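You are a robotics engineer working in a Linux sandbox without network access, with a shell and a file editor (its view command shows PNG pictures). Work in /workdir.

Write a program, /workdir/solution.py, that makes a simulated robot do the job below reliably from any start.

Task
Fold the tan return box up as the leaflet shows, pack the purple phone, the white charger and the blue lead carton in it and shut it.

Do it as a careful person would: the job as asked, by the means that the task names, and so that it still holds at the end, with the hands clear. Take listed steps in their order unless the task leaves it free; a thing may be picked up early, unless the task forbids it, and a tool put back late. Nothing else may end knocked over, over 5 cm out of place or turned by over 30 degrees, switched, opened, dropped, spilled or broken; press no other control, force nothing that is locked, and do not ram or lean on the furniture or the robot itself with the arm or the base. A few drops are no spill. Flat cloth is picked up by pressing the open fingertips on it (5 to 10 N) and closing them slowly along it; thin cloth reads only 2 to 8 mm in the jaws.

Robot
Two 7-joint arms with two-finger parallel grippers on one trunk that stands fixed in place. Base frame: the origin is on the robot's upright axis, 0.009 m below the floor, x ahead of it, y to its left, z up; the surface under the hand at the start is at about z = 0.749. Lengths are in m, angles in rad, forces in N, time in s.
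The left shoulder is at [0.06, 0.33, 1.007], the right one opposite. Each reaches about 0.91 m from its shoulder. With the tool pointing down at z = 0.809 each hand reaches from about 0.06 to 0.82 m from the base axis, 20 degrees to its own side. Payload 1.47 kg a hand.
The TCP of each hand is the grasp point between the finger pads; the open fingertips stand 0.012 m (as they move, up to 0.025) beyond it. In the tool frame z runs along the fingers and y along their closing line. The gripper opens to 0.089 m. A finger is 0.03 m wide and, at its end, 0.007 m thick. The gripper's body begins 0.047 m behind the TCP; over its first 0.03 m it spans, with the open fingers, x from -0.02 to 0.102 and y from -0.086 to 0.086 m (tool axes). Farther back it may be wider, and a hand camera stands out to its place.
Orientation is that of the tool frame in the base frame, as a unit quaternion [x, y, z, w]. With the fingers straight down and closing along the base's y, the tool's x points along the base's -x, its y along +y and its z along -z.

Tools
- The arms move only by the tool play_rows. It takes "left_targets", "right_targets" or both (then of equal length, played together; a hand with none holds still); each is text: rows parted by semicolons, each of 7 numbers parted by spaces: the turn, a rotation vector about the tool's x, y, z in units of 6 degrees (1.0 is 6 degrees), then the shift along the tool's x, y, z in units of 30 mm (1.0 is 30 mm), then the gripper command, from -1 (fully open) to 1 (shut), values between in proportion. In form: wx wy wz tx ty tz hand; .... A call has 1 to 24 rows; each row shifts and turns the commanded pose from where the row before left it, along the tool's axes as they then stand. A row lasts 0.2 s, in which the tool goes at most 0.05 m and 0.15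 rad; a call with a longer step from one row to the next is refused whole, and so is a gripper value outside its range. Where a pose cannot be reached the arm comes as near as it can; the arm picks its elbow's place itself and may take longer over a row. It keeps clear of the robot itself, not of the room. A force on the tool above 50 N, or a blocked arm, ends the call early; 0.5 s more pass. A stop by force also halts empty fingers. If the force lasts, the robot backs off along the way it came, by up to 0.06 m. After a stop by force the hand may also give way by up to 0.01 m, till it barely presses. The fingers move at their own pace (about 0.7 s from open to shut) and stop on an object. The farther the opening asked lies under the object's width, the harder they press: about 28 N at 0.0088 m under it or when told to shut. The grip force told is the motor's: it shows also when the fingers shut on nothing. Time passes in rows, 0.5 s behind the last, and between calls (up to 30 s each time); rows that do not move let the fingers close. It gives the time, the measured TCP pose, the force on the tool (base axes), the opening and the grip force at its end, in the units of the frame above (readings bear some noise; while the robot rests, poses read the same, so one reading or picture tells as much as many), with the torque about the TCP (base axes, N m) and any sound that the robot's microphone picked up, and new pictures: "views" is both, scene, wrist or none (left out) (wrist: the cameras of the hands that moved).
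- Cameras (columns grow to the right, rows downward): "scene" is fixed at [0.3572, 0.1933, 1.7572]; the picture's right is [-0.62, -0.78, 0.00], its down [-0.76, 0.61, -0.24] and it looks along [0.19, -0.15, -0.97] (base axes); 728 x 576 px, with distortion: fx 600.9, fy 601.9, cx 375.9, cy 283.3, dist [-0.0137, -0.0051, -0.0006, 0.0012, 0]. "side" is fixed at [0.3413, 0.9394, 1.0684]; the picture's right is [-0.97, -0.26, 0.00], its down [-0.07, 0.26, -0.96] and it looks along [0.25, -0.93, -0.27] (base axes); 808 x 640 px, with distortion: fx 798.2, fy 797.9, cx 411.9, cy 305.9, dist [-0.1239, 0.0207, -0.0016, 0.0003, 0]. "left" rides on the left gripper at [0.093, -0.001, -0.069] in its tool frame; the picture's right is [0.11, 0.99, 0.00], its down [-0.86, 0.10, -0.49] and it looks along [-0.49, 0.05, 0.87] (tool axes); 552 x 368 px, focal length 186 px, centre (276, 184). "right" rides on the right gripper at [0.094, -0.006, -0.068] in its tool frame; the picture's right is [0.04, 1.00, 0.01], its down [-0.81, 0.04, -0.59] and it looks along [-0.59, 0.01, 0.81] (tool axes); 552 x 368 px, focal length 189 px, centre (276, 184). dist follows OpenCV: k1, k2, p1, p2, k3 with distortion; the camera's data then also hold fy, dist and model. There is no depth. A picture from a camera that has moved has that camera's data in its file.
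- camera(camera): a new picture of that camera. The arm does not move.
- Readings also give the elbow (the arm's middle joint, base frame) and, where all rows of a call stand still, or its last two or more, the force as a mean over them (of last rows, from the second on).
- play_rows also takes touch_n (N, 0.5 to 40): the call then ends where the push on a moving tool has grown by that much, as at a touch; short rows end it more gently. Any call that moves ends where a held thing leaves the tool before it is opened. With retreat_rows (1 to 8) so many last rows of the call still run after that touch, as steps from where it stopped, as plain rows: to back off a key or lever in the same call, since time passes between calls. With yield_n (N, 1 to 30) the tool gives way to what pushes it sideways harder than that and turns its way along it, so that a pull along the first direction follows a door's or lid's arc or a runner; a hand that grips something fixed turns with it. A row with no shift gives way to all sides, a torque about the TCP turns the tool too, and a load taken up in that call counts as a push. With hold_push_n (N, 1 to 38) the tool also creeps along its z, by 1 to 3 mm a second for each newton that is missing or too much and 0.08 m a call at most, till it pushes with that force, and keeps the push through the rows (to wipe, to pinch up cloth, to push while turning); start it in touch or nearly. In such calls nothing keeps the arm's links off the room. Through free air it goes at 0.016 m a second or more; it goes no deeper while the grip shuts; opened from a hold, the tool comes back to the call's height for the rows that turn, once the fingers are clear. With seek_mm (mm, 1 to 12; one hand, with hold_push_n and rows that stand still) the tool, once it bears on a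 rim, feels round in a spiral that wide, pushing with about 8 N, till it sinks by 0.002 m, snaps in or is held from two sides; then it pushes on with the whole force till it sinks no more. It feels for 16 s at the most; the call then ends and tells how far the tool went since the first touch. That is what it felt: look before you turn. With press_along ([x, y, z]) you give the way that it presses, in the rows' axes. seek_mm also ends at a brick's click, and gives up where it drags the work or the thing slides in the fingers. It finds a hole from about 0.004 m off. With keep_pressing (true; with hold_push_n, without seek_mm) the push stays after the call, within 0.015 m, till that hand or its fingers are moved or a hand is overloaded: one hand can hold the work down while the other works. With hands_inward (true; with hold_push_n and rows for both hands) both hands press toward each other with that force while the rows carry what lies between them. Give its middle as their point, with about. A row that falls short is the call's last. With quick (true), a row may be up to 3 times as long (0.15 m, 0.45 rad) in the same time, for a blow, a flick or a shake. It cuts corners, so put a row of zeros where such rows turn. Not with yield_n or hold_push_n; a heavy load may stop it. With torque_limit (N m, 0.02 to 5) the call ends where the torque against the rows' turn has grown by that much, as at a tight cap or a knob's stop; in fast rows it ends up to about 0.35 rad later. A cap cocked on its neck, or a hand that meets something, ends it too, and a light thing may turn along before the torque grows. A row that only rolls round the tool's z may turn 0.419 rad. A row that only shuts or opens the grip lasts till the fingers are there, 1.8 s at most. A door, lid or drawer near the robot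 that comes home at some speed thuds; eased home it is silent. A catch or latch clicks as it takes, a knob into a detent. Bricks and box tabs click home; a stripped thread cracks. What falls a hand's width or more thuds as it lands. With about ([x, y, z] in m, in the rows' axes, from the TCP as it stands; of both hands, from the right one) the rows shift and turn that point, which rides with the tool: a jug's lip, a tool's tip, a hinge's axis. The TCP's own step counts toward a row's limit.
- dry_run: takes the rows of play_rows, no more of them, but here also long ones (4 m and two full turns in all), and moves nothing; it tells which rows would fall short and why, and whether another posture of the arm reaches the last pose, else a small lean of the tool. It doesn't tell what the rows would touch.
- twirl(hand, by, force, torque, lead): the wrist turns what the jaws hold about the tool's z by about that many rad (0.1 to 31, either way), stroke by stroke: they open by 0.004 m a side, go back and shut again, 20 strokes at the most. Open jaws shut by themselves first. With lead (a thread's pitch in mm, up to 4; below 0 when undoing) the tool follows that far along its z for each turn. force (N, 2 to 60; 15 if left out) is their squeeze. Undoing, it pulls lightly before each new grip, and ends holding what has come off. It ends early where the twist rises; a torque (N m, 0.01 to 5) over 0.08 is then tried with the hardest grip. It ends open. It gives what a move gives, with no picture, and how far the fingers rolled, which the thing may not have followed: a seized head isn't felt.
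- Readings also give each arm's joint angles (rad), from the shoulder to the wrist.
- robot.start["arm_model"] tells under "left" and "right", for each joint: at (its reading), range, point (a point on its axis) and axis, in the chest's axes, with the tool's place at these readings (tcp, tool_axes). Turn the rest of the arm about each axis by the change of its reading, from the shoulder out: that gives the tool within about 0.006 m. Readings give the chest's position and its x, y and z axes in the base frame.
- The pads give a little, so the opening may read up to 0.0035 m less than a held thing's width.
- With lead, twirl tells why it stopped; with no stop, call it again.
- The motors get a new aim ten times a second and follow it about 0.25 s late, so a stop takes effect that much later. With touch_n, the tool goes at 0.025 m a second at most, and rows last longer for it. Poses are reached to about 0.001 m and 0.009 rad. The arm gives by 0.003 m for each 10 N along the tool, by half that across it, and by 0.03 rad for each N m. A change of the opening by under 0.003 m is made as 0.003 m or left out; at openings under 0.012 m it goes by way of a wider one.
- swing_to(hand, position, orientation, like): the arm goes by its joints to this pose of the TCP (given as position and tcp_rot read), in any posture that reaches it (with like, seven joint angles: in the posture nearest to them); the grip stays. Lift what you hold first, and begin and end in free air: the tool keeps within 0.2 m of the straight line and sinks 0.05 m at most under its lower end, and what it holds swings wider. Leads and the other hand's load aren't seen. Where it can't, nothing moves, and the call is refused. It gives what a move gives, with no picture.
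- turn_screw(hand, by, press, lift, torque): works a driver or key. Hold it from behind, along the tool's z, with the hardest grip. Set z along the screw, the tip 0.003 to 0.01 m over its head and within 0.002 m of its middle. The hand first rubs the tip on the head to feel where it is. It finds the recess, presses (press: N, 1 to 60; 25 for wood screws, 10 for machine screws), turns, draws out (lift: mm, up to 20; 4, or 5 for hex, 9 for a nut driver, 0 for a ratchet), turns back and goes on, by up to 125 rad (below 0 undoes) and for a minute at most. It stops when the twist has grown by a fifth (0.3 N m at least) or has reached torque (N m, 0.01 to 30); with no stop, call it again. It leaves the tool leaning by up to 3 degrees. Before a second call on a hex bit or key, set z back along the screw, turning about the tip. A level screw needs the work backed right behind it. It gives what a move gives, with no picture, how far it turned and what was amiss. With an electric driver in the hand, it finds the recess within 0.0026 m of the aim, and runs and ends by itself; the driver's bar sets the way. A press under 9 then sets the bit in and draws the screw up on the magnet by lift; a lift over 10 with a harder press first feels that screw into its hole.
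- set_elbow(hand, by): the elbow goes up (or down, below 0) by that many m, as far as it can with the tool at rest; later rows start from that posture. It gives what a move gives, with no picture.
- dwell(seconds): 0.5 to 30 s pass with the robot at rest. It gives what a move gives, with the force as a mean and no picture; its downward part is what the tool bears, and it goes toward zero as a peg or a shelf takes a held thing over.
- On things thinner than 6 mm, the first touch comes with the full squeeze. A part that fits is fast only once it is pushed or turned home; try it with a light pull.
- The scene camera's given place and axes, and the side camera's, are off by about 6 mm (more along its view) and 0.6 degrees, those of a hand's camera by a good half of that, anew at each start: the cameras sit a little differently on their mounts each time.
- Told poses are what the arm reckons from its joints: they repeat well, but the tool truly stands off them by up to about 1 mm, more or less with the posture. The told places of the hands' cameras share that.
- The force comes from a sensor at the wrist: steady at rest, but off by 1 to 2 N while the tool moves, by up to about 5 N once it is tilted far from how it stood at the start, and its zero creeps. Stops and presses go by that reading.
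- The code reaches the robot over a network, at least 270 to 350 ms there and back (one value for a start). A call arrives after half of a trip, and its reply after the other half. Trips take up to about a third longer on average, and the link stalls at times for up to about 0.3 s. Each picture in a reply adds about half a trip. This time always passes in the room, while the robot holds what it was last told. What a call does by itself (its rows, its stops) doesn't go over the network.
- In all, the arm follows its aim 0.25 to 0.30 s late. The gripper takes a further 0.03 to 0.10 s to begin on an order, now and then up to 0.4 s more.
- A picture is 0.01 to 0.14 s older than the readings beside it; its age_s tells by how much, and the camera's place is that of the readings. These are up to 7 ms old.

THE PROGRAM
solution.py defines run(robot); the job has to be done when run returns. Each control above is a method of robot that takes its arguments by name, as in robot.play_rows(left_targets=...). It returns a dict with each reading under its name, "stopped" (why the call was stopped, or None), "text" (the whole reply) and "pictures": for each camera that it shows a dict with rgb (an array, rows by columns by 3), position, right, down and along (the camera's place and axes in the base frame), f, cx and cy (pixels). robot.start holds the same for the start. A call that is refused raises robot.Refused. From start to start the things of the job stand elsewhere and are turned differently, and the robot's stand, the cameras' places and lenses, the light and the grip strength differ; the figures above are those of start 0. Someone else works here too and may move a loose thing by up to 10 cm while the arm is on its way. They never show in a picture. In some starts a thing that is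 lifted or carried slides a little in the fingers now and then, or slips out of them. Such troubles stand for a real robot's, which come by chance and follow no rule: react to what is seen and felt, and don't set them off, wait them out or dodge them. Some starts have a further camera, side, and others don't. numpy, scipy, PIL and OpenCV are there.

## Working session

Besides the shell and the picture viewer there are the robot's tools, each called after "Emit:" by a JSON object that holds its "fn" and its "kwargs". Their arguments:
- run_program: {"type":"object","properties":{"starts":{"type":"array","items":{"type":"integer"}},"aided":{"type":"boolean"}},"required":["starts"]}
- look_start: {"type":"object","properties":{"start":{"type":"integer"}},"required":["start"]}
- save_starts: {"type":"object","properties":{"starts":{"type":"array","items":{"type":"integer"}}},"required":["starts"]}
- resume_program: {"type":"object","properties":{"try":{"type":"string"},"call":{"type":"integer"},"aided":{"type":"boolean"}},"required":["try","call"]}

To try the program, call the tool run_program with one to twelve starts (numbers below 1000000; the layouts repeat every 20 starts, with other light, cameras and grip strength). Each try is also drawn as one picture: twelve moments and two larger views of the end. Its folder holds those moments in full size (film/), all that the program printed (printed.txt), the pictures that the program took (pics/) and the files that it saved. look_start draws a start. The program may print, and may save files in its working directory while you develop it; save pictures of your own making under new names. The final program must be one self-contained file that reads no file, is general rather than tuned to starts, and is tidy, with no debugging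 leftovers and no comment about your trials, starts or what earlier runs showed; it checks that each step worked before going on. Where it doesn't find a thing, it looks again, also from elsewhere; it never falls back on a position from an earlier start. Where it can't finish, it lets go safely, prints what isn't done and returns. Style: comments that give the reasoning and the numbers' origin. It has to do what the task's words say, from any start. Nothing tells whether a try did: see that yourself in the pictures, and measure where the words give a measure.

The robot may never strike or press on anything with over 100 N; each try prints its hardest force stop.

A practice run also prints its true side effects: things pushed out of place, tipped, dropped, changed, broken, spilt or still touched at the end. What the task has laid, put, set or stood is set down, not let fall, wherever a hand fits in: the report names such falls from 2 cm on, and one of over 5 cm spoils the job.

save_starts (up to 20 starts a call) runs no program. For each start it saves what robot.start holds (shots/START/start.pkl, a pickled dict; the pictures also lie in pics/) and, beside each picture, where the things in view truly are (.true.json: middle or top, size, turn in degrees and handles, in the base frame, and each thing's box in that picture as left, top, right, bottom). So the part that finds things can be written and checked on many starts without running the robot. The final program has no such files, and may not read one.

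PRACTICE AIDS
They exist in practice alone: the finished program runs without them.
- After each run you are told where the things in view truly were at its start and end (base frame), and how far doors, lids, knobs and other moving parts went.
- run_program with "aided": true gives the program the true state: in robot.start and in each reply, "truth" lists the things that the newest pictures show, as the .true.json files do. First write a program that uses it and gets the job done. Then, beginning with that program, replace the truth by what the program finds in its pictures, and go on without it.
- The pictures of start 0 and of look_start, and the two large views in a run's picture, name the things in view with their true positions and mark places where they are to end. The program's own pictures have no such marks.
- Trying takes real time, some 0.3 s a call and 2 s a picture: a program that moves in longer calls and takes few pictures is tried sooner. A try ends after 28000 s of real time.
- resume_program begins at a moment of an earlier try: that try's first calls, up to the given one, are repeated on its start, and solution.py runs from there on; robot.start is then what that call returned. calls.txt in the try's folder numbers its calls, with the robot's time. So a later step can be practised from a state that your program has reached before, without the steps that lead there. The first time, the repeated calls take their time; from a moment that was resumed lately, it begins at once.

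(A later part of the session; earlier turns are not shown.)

Emit:
{"fn": "run_program", "kwargs": {"starts": [11,15,7,2], "aided": true}}

```text
start 11: the program ran to its end; ended at 275 s after 131 calls; force stops 0; side effects: none; picture: runs/068_start11/film.png
truly, at the start (base frame, m): tan return box middle [0.473, 0.206, 0.745], turned 13.0 degrees; purple phone middle [0.616, -0.159, 0.779], turned 81.0 degrees; tan return box inside top [0.472, 0.207, 0.746], turned 13.0 degrees; white charger middle [0.684, -0.137, 0.761], turned 49.0 degrees; blue lead carton middle [0.765, -0.123, 0.759], turned 51.0 degrees; tan return box left side middle [0.362, 0.181, 0.745], turned to 0.0 degrees (shut 90.0, open 0.0); tan return box left back ear middle [0.342, 0.272, 0.745], turned to 0.0 degrees (shut 90.0, open 0.0); tan return box back wall middle [0.452, 0.297, 0.745], turned to -0.0 degrees (shut 90.0, open 0.0); tan return box inner wall middle [0.502, 0.071, 0.745], turned to 0.0 degrees (shut 90.0, open 0.0); tan return box left lid wing middle [0.331, 0.363, 0.745], turned to 0.0 degrees (shut 90.0, open 0.0); tan return box left front ear middle [0.383, 0.089, 0.745], turned to 0.0 degrees (shut 90.0, open 0.0); tan return box lid middle [0.433, 0.383, 0.745], turned to 0.0 degrees (shut 90.0, open 0.0); tan return box front wall middle [0.493, 0.115, 0.745], turned to -0.0 degrees (shut 90.0, open 0.0); tan return box wall top middle [0.498, 0.093, 0.745], turned to 0.0 degrees (shut 90.0, open 0.0); tan return box right side middle [0.583, 0.23, 0.745], turned to 0.0 degrees (shut 90.0, open 0.0); tan return box right back ear middle [0.563, 0.321, 0.745], turned to 0.0 degrees (shut 90.0, open 0.0)
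truly, at the end (base frame, m): tan return box middle [0.461, 0.066, 0.745], turned 15.0 degrees; purple phone middle [0.617, -0.159, 0.779], turned 83.0 degrees; tan return box inside top [0.461, 0.068, 0.747], turned 15.0 degrees; white charger middle [0.685, -0.137, 0.761], turned 49.0 degrees; blue lead carton middle [0.765, -0.124, 0.759], turned 51.0 degrees; tan return box lid flap middle [0.392, 0.322, 0.745], turned to 0.0 degrees (shut 90.0, open 0.0); tan return box inner wall middle [0.497, -0.067, 0.746], turned to -0.0 degrees (shut 90.0, open 0.0); tan return box wall top middle [0.492, -0.045, 0.746], turned to -0.2 degrees (shut 90.0, open 0.0); tan return box lid middle [0.414, 0.241, 0.745], turned to 0.0 degrees (shut 90.0, open 0.0); tan return box front wall middle [0.486, -0.024, 0.745], turned to 1.1 degrees (shut 90.0, open 0.0); tan return box left front ear middle [0.377, -0.049, 0.761], turned to -37.9 degrees (shut 90.0, open 0.0); tan return box left lid wing middle [0.313, 0.216, 0.745], turned to 0.3 degrees (shut 90.0, open 0.0); tan return box right front ear middle [0.59, 0.008, 0.763], turned to -37.4 degrees (shut 90.0, open 0.0); tan return box right lid wing middle [0.513, 0.271, 0.745], turned to 0.4 degrees (shut 90.0, open 0.0); tan return box back wall middle [0.437, 0.156, 0.745], turned to -0.0 degrees (shut 90.0, open 0.0); tan return box left side middle [0.368, 0.041, 0.764], turned to 80.8 degrees (shut 90.0, open 0.0)
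truly, parts that move: tan return box left side turns from 90 (shut) to 0 (open) degrees: 0 at the start, 0 to 159.3 on the way, 80.8 at the end; tan return box left back ear turns from 90 (shut) to 0 (open) degrees: 0 at the start, -74.3 to 160.3 on the way, 91.2 at the end; tan return box back wall turns from 90 (shut) to 0 (open) degrees: -0 at the start, -9.1 to 0.1 on the way, -0 at the end; tan return box inner wall turns from 90 (shut) to 0 (open) degrees: 0 at the start, 0 to 0 on the way, -0 at the end; tan return box left lid wing turns from 90 (shut) to 0 (open) degrees: 0 at the start, 0 to 0.3 on the way, 0.3 at the end; tan return box left front ear turns from 90 (shut) to 0 (open) degrees: 0 at the start, -74.3 to 0 on the way, -37.9 at the end; tan return box lid turns from 90 (shut) to 0 (open) degrees: 0 at the start, -0.1 to 7.3 on the way, 0 at the end; tan return box front wall turns from 90 (shut) to 0 (open) degrees: -0 at the start, -0 to 2.1 on the way, 1.1 at the end
  at call 94
Trying to fold the back ears in: the right back ear stands at only 0 degrees.
  at call 111
Trying to fold the back ears in: the right back ear stands at only -14 degrees.
  at call 128
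Trying to fold the back ears in: the right back ear stands at only 0 degrees.
Not done: fold the back ears in; fold the front ears in; right the sides; fold and lock the front; bring the box nearer; fold the lid's right wing; fold the lid's left wing; fold the lid's flap; raise the back wall; pack the phone; pack the charger; pack the carton; shut the box.
time 274.9 calls 131

start 15: the program ran to its end; ended at 877 s after 397 calls; force stops 0; side effects: none; picture: runs/068_start15/film.png
truly, at the start (base frame, m): tan return box middle [0.597, -0.111, 0.745], turned -1.0 degrees; purple phone middle [0.69, -0.451, 0.776], turned -52.0 degrees; tan return box inside top [0.597, -0.109, 0.746], turned -1.0 degrees; white charger middle [0.615, -0.429, 0.759], turned -116.0 degrees; blue lead carton middle [0.546, -0.404, 0.758], turned 17.0 degrees; tan return box left back ear middle [0.487, -0.016, 0.745], turned to 0.0 degrees (shut 90.0, open 0.0); tan return box left side middle [0.484, -0.108, 0.745], turned to 0.0 degrees (shut 90.0, open 0.0); tan return box left lid wing middle [0.498, 0.076, 0.745], turned to 0.0 degrees (shut 90.0, open 0.0); tan return box back wall middle [0.599, -0.017, 0.745], turned to -0.0 degrees (shut 90.0, open 0.0); tan return box lid middle [0.601, 0.071, 0.745], turned to -0.0 degrees (shut 90.0, open 0.0); tan return box left front ear middle [0.482, -0.202, 0.745], turned to 0.0 degrees (shut 90.0, open 0.0); red job board middle [0.62, -0.413, 0.755], turned -118.0 degrees; tan return box front wall middle [0.595, -0.204, 0.745], turned to -0.0 degrees (shut 90.0, open 0.0); tan return box lid flap middle [0.603, 0.154, 0.745], turned to 0.0 degrees (shut 90.0, open 0.0); tan return box wall top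 middle [0.595, -0.226, 0.745], turned to -0.0 degrees (shut 90.0, open 0.0); tan return box right back ear middle [0.712, -0.021, 0.745], turned to 0.0 degrees (shut 90.0, open 0.0)
truly, at the end (base frame, m): tan return box middle [0.578, 0.021, 0.745], turned -7.0 degrees; purple phone middle [0.577, -0.015, 0.75], turned 83.0 degrees; tan return box inside top [0.579, 0.023, 0.746], turned -7.0 degrees; white charger middle [0.627, 0.052, 0.757], turned 173.0 degrees; blue lead carton middle [0.549, 0.064, 0.755], turned -7.0 degrees; tan return box wall top middle [0.57, -0.05, 0.783], turned to 89.9 degrees (shut 90.0, open 0.0); tan return box front wall middle [0.569, -0.053, 0.764], turned to 89.2 degrees (shut 90.0, open 0.0); tan return box lid flap middle [0.571, -0.041, 0.769], turned to 86.1 degrees (shut 90.0, open 0.0); tan return box inner wall middle [0.57, -0.046, 0.764], turned to 89.0 degrees (shut 90.0, open 0.0); tan return box left front ear middle [0.5, -0.041, 0.764], turned to 89.5 degrees (shut 90.0, open 0.0); tan return box right front ear middle [0.64, -0.058, 0.764], turned to 89.5 degrees (shut 90.0, open 0.0); tan return box lid middle [0.579, 0.028, 0.783], turned to 92.8 degrees (shut 90.0, open 0.0); tan return box left lid wing middle [0.491, 0.036, 0.769], turned to 93.8 degrees (shut 90.0, open 0.0); tan return box right lid wing middle [0.666, 0.015, 0.769], turned to 97.8 degrees (shut 90.0, open 0.0); tan return box left side middle [0.485, 0.032, 0.764], turned to 89.6 degrees (shut 90.0, open 0.0); tan return box right side middle [0.672, 0.009, 0.764], turned to 89.6 degrees (shut 90.0, open 0.0)
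truly, parts that move: tan return box left back ear turns from 90 (shut) to 0 (open) degrees: 0 at the start, -72.8 to 157 on the way, 89.2 at the end; tan return box left side turns from 90 (shut) to 0 (open) degrees: 0 at the start, 0 to 158.8 on the way, 89.6 at the end; tan return box left lid wing turns from 90 (shut) to 0 (open) degrees: 0 at the start, 0 to 166.9 on the way, 93.8 at the end; tan return box back wall turns from 90 (shut) to 0 (open) degrees: -0 at the start, -0.1 to 90.7 on the way, 86.6 at the end; tan return box lid turns from 90 (shut) to 0 (open) degrees: -0 at the start, -0 to 92.9 on the way, 92.8 at the end; tan return box left front ear turns from 90 (shut) to 0 (open) degrees: 0 at the start, -72.9 to 156.4 on the way, 89.5 at the end; tan return box front wall turns from 90 (shut) to 0 (open) degrees: -0 at the start, -0 to 90.8 on the way, 89.2 at the end; tan return box lid flap turns from 90 (shut) to 0 (open) degrees: 0 at the start, -7 to 107.2 on the way, 86.1 at the end
  at call 58
Trying to fold the right side up: left hand out of reach, approached as far as the arm can: row 2 (row 2: the arm is stretched; short by 0.005 m and 0.017 rad).
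  at call 302
Trying to pack the phone: the fingers can't get at the phone.
The box is folded, packed and shut.
time 875.6 calls 397

start 7: the program crashed; ended at 39 s after 22 calls; force stops 0; side effects: none; picture: runs/068_start7/film.png
truly, at the start (base frame, m): tan return box middle [0.518, -0.188, 0.743], turned -29.0 degrees; purple phone middle [0.437, -0.523, 0.778], turned 128.0 degrees; tan return box inside top [0.519, -0.186, 0.744], turned -29.0 degrees; white charger middle [0.489, -0.562, 0.759], turned 23.0 degrees; blue lead carton middle [0.589, -0.597, 0.757], turned 48.0 degrees; tan return box left back ear middle [0.465, -0.052, 0.743], turned to 0.0 degrees (shut 90.0, open 0.0); tan return box left lid wing middle [0.517, 0.023, 0.743], turned to 0.0 degrees (shut 90.0, open 0.0); tan return box left side middle [0.419, -0.133, 0.743], turned to 0.0 degrees (shut 90.0, open 0.0); tan return box back wall middle [0.564, -0.107, 0.743], turned to -0.0 degrees (shut 90.0, open 0.0); tan return box lid middle [0.607, -0.03, 0.743], turned to 0.0 degrees (shut 90.0, open 0.0); tan return box lid flap middle [0.647, 0.043, 0.743], turned to 0.0 degrees (shut 90.0, open 0.0); tan return box left front ear middle [0.373, -0.215, 0.743], turned to 0.0 degrees (shut 90.0, open 0.0); tan return box front wall middle [0.472, -0.269, 0.743], turned to -0.0 degrees (shut 90.0, open 0.0); tan return box right back ear middle [0.662, -0.162, 0.743], turned to 0.0 degrees (shut 90.0, open 0.0); tan return box right lid wing middle [0.698, -0.078, 0.743], turned to 0.0 degrees (shut 90.0, open 0.0); tan return box inner wall middle [0.451, -0.308, 0.743], turned to 0.0 degrees (shut 90.0, open 0.0)
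truly, at the end (base frame, m): tan return box middle [0.472, -0.027, 0.743], turned -24.0 degrees; purple phone middle [0.437, -0.523, 0.778], turned 128.0 degrees; tan return box inside top [0.473, -0.026, 0.744], turned -24.0 degrees; white charger middle [0.489, -0.562, 0.759], turned 23.0 degrees; blue lead carton middle [0.589, -0.597, 0.757], turned 48.0 degrees; tan return box inner wall middle [0.417, -0.153, 0.743], turned to 0.0 degrees (shut 90.0, open 0.0); tan return box wall top middle [0.426, -0.133, 0.743], turned to 0.0 degrees (shut 90.0, open 0.0); tan return box front wall middle [0.435, -0.113, 0.743], turned to 0.0 degrees (shut 90.0, open 0.0); tan return box lid flap middle [0.578, 0.215, 0.743], turned to 0.0 degrees (shut 90.0, open 0.0); tan return box left lid wing middle [0.451, 0.183, 0.743], turned to 0.0 degrees (shut 90.0, open 0.0); tan return box right front ear middle [0.538, -0.159, 0.743], turned to 0.0 degrees (shut 90.0, open 0.0); tan return box lid middle [0.545, 0.139, 0.743], turned to -0.0 degrees (shut 90.0, open 0.0); tan return box left front ear middle [0.331, -0.068, 0.743], turned to 0.0 degrees (shut 90.0, open 0.0); tan return box right side middle [0.576, -0.073, 0.743], turned to 0.0 degrees (shut 90.0, open 0.0); tan return box left back ear middle [0.406, 0.103, 0.743], turned to 0.1 degrees (shut 90.0, open 0.0); tan return box left side middle [0.368, 0.018, 0.743], turned to 0.1 degrees (shut 90.0, open 0.0)
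truly, parts that move: tan return box left back ear turns from 90 (shut) to 0 (open) degrees: 0 at the start, 0 to 0.1 on the way, 0.1 at the end; tan return box left lid wing turns from 90 (shut) to 0 (open) degrees: 0 at the start, 0 to 0 on the way, 0 at the end; tan return box left side turns from 90 (shut) to 0 (open) degrees: 0 at the start, 0 to 0.1 on the way, 0.1 at the end; tan return box back wall turns from 90 (shut) to 0 (open) degrees: -0 at the start, -0 to -0 on the way, -0 at the end; tan return box lid turns from 90 (shut) to 0 (open) degrees: 0 at the start, 0 to 0 on the way, -0 at the end; tan return box lid flap turns from 90 (shut) to 0 (open) degrees: 0 at the start, 0 to 0 on the way, 0 at the end; tan return box left front ear turns from 90 (shut) to 0 (open) degrees: 0 at the start, 0 to 0 on the way, 0 at the end; tan return box front wall turns from 90 (shut) to 0 (open) degrees: -0 at the start, -0 to -0 on the way, 0 at the end
  at call 18
Trying to slide the box within reach: the box isn't seen where it was.
Traceback (most recent call last):
  File "solution.py", line 1712, in run
    try: j.work()
         ~~~~~~^^
  File "solution.py", line 1616, in work
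    if not self.attempt(words, step):
           ~~~~~~~~~~~~^^^^^^^^^^^^^
  File "solution.py", line 1708, in attempt
    return super().attempt(words,logged)
           ~~~~~~~~~~~~~~~^^^^^^^^^^^^^^
  File "solution.py", line 1719, in att
    if k: self.recover()
          ~~~~~~~~~~~~^^
  File "solution.py", line 1591, in recover
    if not self.packed and not self.carried:
           ^^^^^^^^^^^
AttributeError: 'Watched' object has no attribute 'packed'. Did you mean: 'pack'?

start 2: the program crashed; ended at 40 s after 26 calls; force stops 0; side effects: none; picture: runs/068_start2/film.png
truly, at the start (base frame, m): tan return box middle [0.55, -0.043, 0.736], turned -33.0 degrees; purple phone middle [0.373, -0.238, 0.772], turned -38.0 degrees; tan return box inside top [0.551, -0.042, 0.737], turned -33.0 degrees; white charger middle [0.419, -0.286, 0.752], turned -161.0 degrees; blue lead carton middle [0.504, -0.332, 0.75], turned -46.0 degrees; tan return box left side middle [0.455, 0.018, 0.736], turned to 0.0 degrees (shut 90.0, open 0.0); tan return box back wall middle [0.601, 0.035, 0.736], turned to -0.0 degrees (shut 90.0, open 0.0); tan return box left back ear middle [0.506, 0.096, 0.736], turned to 0.0 degrees (shut 90.0, open 0.0); tan return box front wall middle [0.499, -0.122, 0.736], turned to -0.0 degrees (shut 90.0, open 0.0); tan return box left front ear middle [0.404, -0.061, 0.736], turned to 0.0 degrees (shut 90.0, open 0.0); red job board middle [0.446, -0.293, 0.749], turned 53.0 degrees; tan return box wall top middle [0.487, -0.14, 0.736], turned to 0.0 degrees (shut 90.0, open 0.0); tan return box lid middle [0.649, 0.109, 0.736], turned to 0.0 degrees (shut 90.0, open 0.0); tan return box left lid wing middle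 [0.564, 0.167, 0.736], turned to 0.0 degrees (shut 90.0, open 0.0); tan return box right side middle [0.645, -0.105, 0.736], turned to 0.0 degrees (shut 90.0, open 0.0); tan return box right back ear middle [0.695, -0.027, 0.736], turned to 0.0 degrees (shut 90.0, open 0.0)
truly, at the end (base frame, m): tan return box middle [0.472, 0.071, 0.736], turned -26.0 degrees; purple phone middle [0.373, -0.238, 0.772], turned -38.0 degrees; tan return box inside top [0.473, 0.073, 0.738], turned -26.0 degrees; white charger middle [0.419, -0.286, 0.752], turned -161.0 degrees; blue lead carton middle [0.504, -0.332, 0.75], turned -46.0 degrees; tan return box inner wall middle [0.412, -0.053, 0.736], turned to -0.0 degrees (shut 90.0, open 0.0); tan return box wall top middle [0.422, -0.033, 0.736], turned to -0.0 degrees (shut 90.0, open 0.0); tan return box left lid wing middle [0.46, 0.282, 0.736], turned to 0.0 degrees (shut 90.0, open 0.0); tan return box front wall middle [0.431, -0.013, 0.736], turned to 0.0 degrees (shut 90.0, open 0.0); tan return box lid flap middle [0.588, 0.309, 0.736], turned to -0.0 degrees (shut 90.0, open 0.0); tan return box right front ear middle [0.532, -0.063, 0.736], turned to 0.0 degrees (shut 90.0, open 0.0); tan return box lid middle [0.552, 0.234, 0.736], turned to 0.0 degrees (shut 90.0, open 0.0); tan return box left front ear middle [0.329, 0.036, 0.736], turned to 0.0 degrees (shut 90.0, open 0.0); tan return box left back ear middle [0.411, 0.204, 0.736], turned to 0.0 degrees (shut 90.0, open 0.0); red job board middle [0.446, -0.293, 0.749], turned 53.0 degrees; tan return box back wall middle [0.513, 0.155, 0.736], turned to -0.0 degrees (shut 90.0, open 0.0)
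truly, parts that move: tan return box left side turns from 90 (shut) to 0 (open) degrees: 0 at the start, 0 to 0 on the way, 0 at the end; tan return box back wall turns from 90 (shut) to 0 (open) degrees: -0 at the start, -0 to -0 on the way, -0 at the end; tan return box left back ear turns from 90 (shut) to 0 (open) degrees: 0 at the start, 0 to 0 on the way, 0 at the end; tan return box front wall turns from 90 (shut) to 0 (open) degrees: -0 at the start, -0 to -0 on the way, 0 at the end; tan return box left front ear turns from 90 (shut) to 0 (open) degrees: 0 at the start, 0 to 0 on the way, 0 at the end; tan return box wall top turns from 90 (shut) to 0 (open) degrees: 0 at the start, 0 to 0 on the way, -0 at the end; tan return box lid turns from 90 (shut) to 0 (open) degrees: 0 at the start, 0 to 0 on the way, 0 at the end; tan return box left lid wing turns from 90 (shut) to 0 (open) degrees: 0 at the start, 0 to 0 on the way, 0 at the end
  at call 18
Trying to slide the box within reach: the box isn't seen where it was.
Traceback (most recent call last):
  File "solution.py", line 1712, in run
    try: j.work()
         ~~~~~~^^
  File "solution.py", line 1616, in work
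    if not self.attempt(words, step):
           ~~~~~~~~~~~~^^^^^^^^^^^^^
  File "solution.py", line 1708, in attempt
    return super().attempt(words,logged)
           ~~~~~~~~~~~~~~~^^^^^^^^^^^^^^
  File "solution.py", line 1719, in att
    if k: self.recover()
          ~~~~~~~~~~~~^^
  File "solution.py", line 1591, in recover
    if not self.packed and not self.carried:
           ^^^^^^^^^^^
AttributeError: 'Watched' object has no attribute 'packed'. Did you mean: 'pack'?
```

```bash
cd /workdir; ./s 68
```

```text
068_start11 275s err2.8 pinch 7 10 | RS88 LS88 
   !!92 the right back ear stands at only 0 degrees
   
   !!109 the right back ear stands at only -14 degrees
   
   !!126 the right back ear stands at only 0 degrees
   RBE1,LBE91
068_start15 876s err3.6 pinch 12 | 
   !!58 left hand out of reach, approached as far as the arm can: row 2 (row 2: the
   RS88 LS88 RBE91,LBE89 RFE89,LFE89 RS88,LS88 clickclick FW90,WT90,IW89 RW98 LW94 F58 BW42,LID1,F51 
   !!299 the fingers can't get at the phone
   BW86,LID92,F87,RW98,LW94
068_start2 37s err0 pinch | 
   !!17 the box isn't seen where it was
  
068_start7 38s err0 pinch | 
   !!17 the box isn't seen where it was
  
```

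```bash
cd /workdir && ls -la && wc -l src/*.py && cat mk s t v
```

```text
total 148
drwxr-xr-x  8 agent agent  4096 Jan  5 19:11 .
drwxr-xr-x 22 root  root   4096 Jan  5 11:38 ..
drwxr-xr-x  2 agent agent  4096 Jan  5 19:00 dev
-rwxr-xr-x  1 agent agent   771 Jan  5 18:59 mk
-rwxr-xr-x  1 agent agent   125 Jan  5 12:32 p
drwxr-xr-x  2 agent agent  4096 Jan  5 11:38 pics
drwxr-xr-x 75 agent agent  4096 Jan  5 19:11 runs
-rwxr-xr-x  1 agent agent  1345 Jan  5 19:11 s
drwxr-xr-x 42 agent agent  4096 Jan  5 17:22 shots
-rw-r--r--  1 agent agent 89598 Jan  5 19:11 solution.py
drwxr-xr-x  2 agent agent  4096 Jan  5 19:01 src
drwxr-xr-x  3 agent agent  4096 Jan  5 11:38 start0
-rwxr-xr-x  1 agent agent   682 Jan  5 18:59 t
-rwxr-xr-x  1 agent agent  1107 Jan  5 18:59 v
  187 src/1_base.py
  259 src/2_vision.py
  118 src/3_things.py
  227 src/4_arms.py
  517 src/5_fold.py
  316 src/6_pack.py
   86 src/9_dev.py
    9 src/e1.py
   19 src/e2.py
   14 src/e3.py
 1752 total
#!/usr/bin/env python3
"mk [driver|final] [run stage]"
import sys,glob,pickle
a=sys.argv; src=''.join(open(f).read() for f in sorted(glob.glob('/workdir/src/[1-8]_*.py')))
if a[1]!='final':
    st,base,frm=None,0,None
    if len(a)>2:
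        d=glob.glob('/workdir/runs/%03d_start%s/'%(int(a[2].split('.')[0]),(a[2].split('.')+['*'])[1]))[0]; f=open(d+'states.pkl','rb'); frm=a[3]
        while st is None:
            name,n,s=pickle.load(f)
            if frm in name: st,base=s,n
        print('resume',d.split('/')[-2],'call',base)
    src+=f'\nSTATE={st!r}\nBASE={base}\nFROM={(a[4] if len(a)>4 else frm)!r}\n'+open('/workdir/src/9_dev.py').read()+open(f'/workdir/src/{a[1]}.py').read()
open('/workdir/solution.py','w').write(src); compile(src,'solution.py','exec')
#!/usr/bin/env python3
"s run : one-line summary per step and start"
import sys,glob,re
for d in sorted(glob.glob('/workdir/runs/%03d_*/'%int(sys.argv[1]))):
    o=[]; A={}; n=0; err=0; step=''
    try: L=list(open(d+'trace.txt'))+['===== end']
    except OSError: continue
    keep={'right side':'RS','left side':'LS','back ears':'RBE LBE','front ears':'RFE LFE','right the':'RS LS','lock':'FW WT IW','right wing':'RW','left wing':'LW','flap':'F','back wall':'BW LID F','shut':'BW LID F RW LW'}; P=[]
    for l in L:
        m=re.match(r'\[(\d+)\] (\d+)s (\w*)',l)
        if m:
            n,t=m[1],m[2]; new=dict(re.findall(r'([A-Z]+)=(-?\d+)',l)); A.update(new)
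            if m[3]=='pinch' and ',8.' in l.split(' F')[0][-5:]+',8.'*bool(re.search(r',[789]\.\d$',l.split(' F')[0])): P.append('/'.join(new.values()) or '0')
            if 'click' in l: o.append('click'*l.count('click'))
        m=re.match(r'   look err \[ *(\S+) +(\S+) *\]',l)
        if m and 'RS' in A: err=max(err,abs(float(m[1])),abs(float(m[2])))
        if l.startswith('!!!!!'): o.append(f'\n   !!{n} {l[14:90].strip()}\n  ')
        if l.startswith('====='):
            for k,v in keep.items():
                if k in step: o.append(','.join(f'{x}{A.get(x,"?")}' for x in v.split()))
            step=l
    print(d.split('/')[-2],f'{t}s err{err} pinch',*P,'|',*o)
#!/usr/bin/env python3
"t run from to : trace lines (compact), only moving hand unless -a"
import sys,glob,re
a=sys.argv; d=sorted(glob.glob('/workdir/runs/*/'))[-1] if a[1]=='-' else glob.glob('/workdir/runs/%03d_start%s/'%(int(a[1].split('.')[0]),(a[1].split('.')+['*'])[1]))[0]; n=0; on=False
for l in open(d+'trace.txt'):
    m=re.match(r'\[(\d+)\]',l); n=int(m[1]) if m else n
    if a[2].isdigit(): on=int(a[2])<=n<=int(a[3])
    elif l.startswith('====='): on=bool(re.search(a[2],l))
    if on:
        l=re.sub(r'<\S+','',l.rstrip()); l=re.sub(r' \d+s ',' ',l,count=1)
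        if '-a' not in a and 'wait' not in l: l=re.sub(r' [lr]:\S+ \S+ \S+','',l)
        print(l[:210])
#!/usr/bin/env python3
"v run pattern [cols] [scale] [x0 y0 x1 y1]"
import sys,glob,cv2,numpy as np,re
a=sys.argv
d=sorted(glob.glob('/workdir/runs/*/'))[-1] if a[1]=='-' else glob.glob('/workdir/runs/%03d_start%s/'%(int(a[1].split('.')[0]),(a[1].split('.')+['*'])[1]))[0]
f=[x for x in sorted(glob.glob(d+'pics/*.png')+glob.glob(d+'*.png')+glob.glob(d+'film/*.png')) if re.search(a[2],x[len(d):]) and '/000_' not in x]
cols=int(a[3]) if len(a)>3 else 3; sc=float(a[4]) if len(a)>4 else 1
ims=[]
for x in f:
    im=cv2.imread(x)
    if len(a)>5: x0,y0,x1,y1=map(int,a[5:9]); im=im[y0:y1,x0:x1]
    im=(255*(im/255.)**.75).astype(np.uint8)
    im=cv2.resize(im,None,fx=sc,fy=sc,interpolation=cv2.INTER_CUBIC if sc>1 else cv2.INTER_AREA); cv2.putText(im,x.split('/')[-1][:-4],(3,14),0,.5,(0,255,0),1); ims.append(im)
h=max(i.shape[0] for i in ims); w=max(i.shape[1] for i in ims); cols=min(cols,len(ims))
o=np.zeros((h*-(-len(ims)//cols),w*cols,3),np.uint8)
for k,i in enumerate(ims): o[k//cols*h:k//cols*h+i.shape[0],k%cols*w:k%cols*w+i.shape[1]]=i
cv2.imwrite('/workdir/dev/a.png',o); print(len(f),o.shape)
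```

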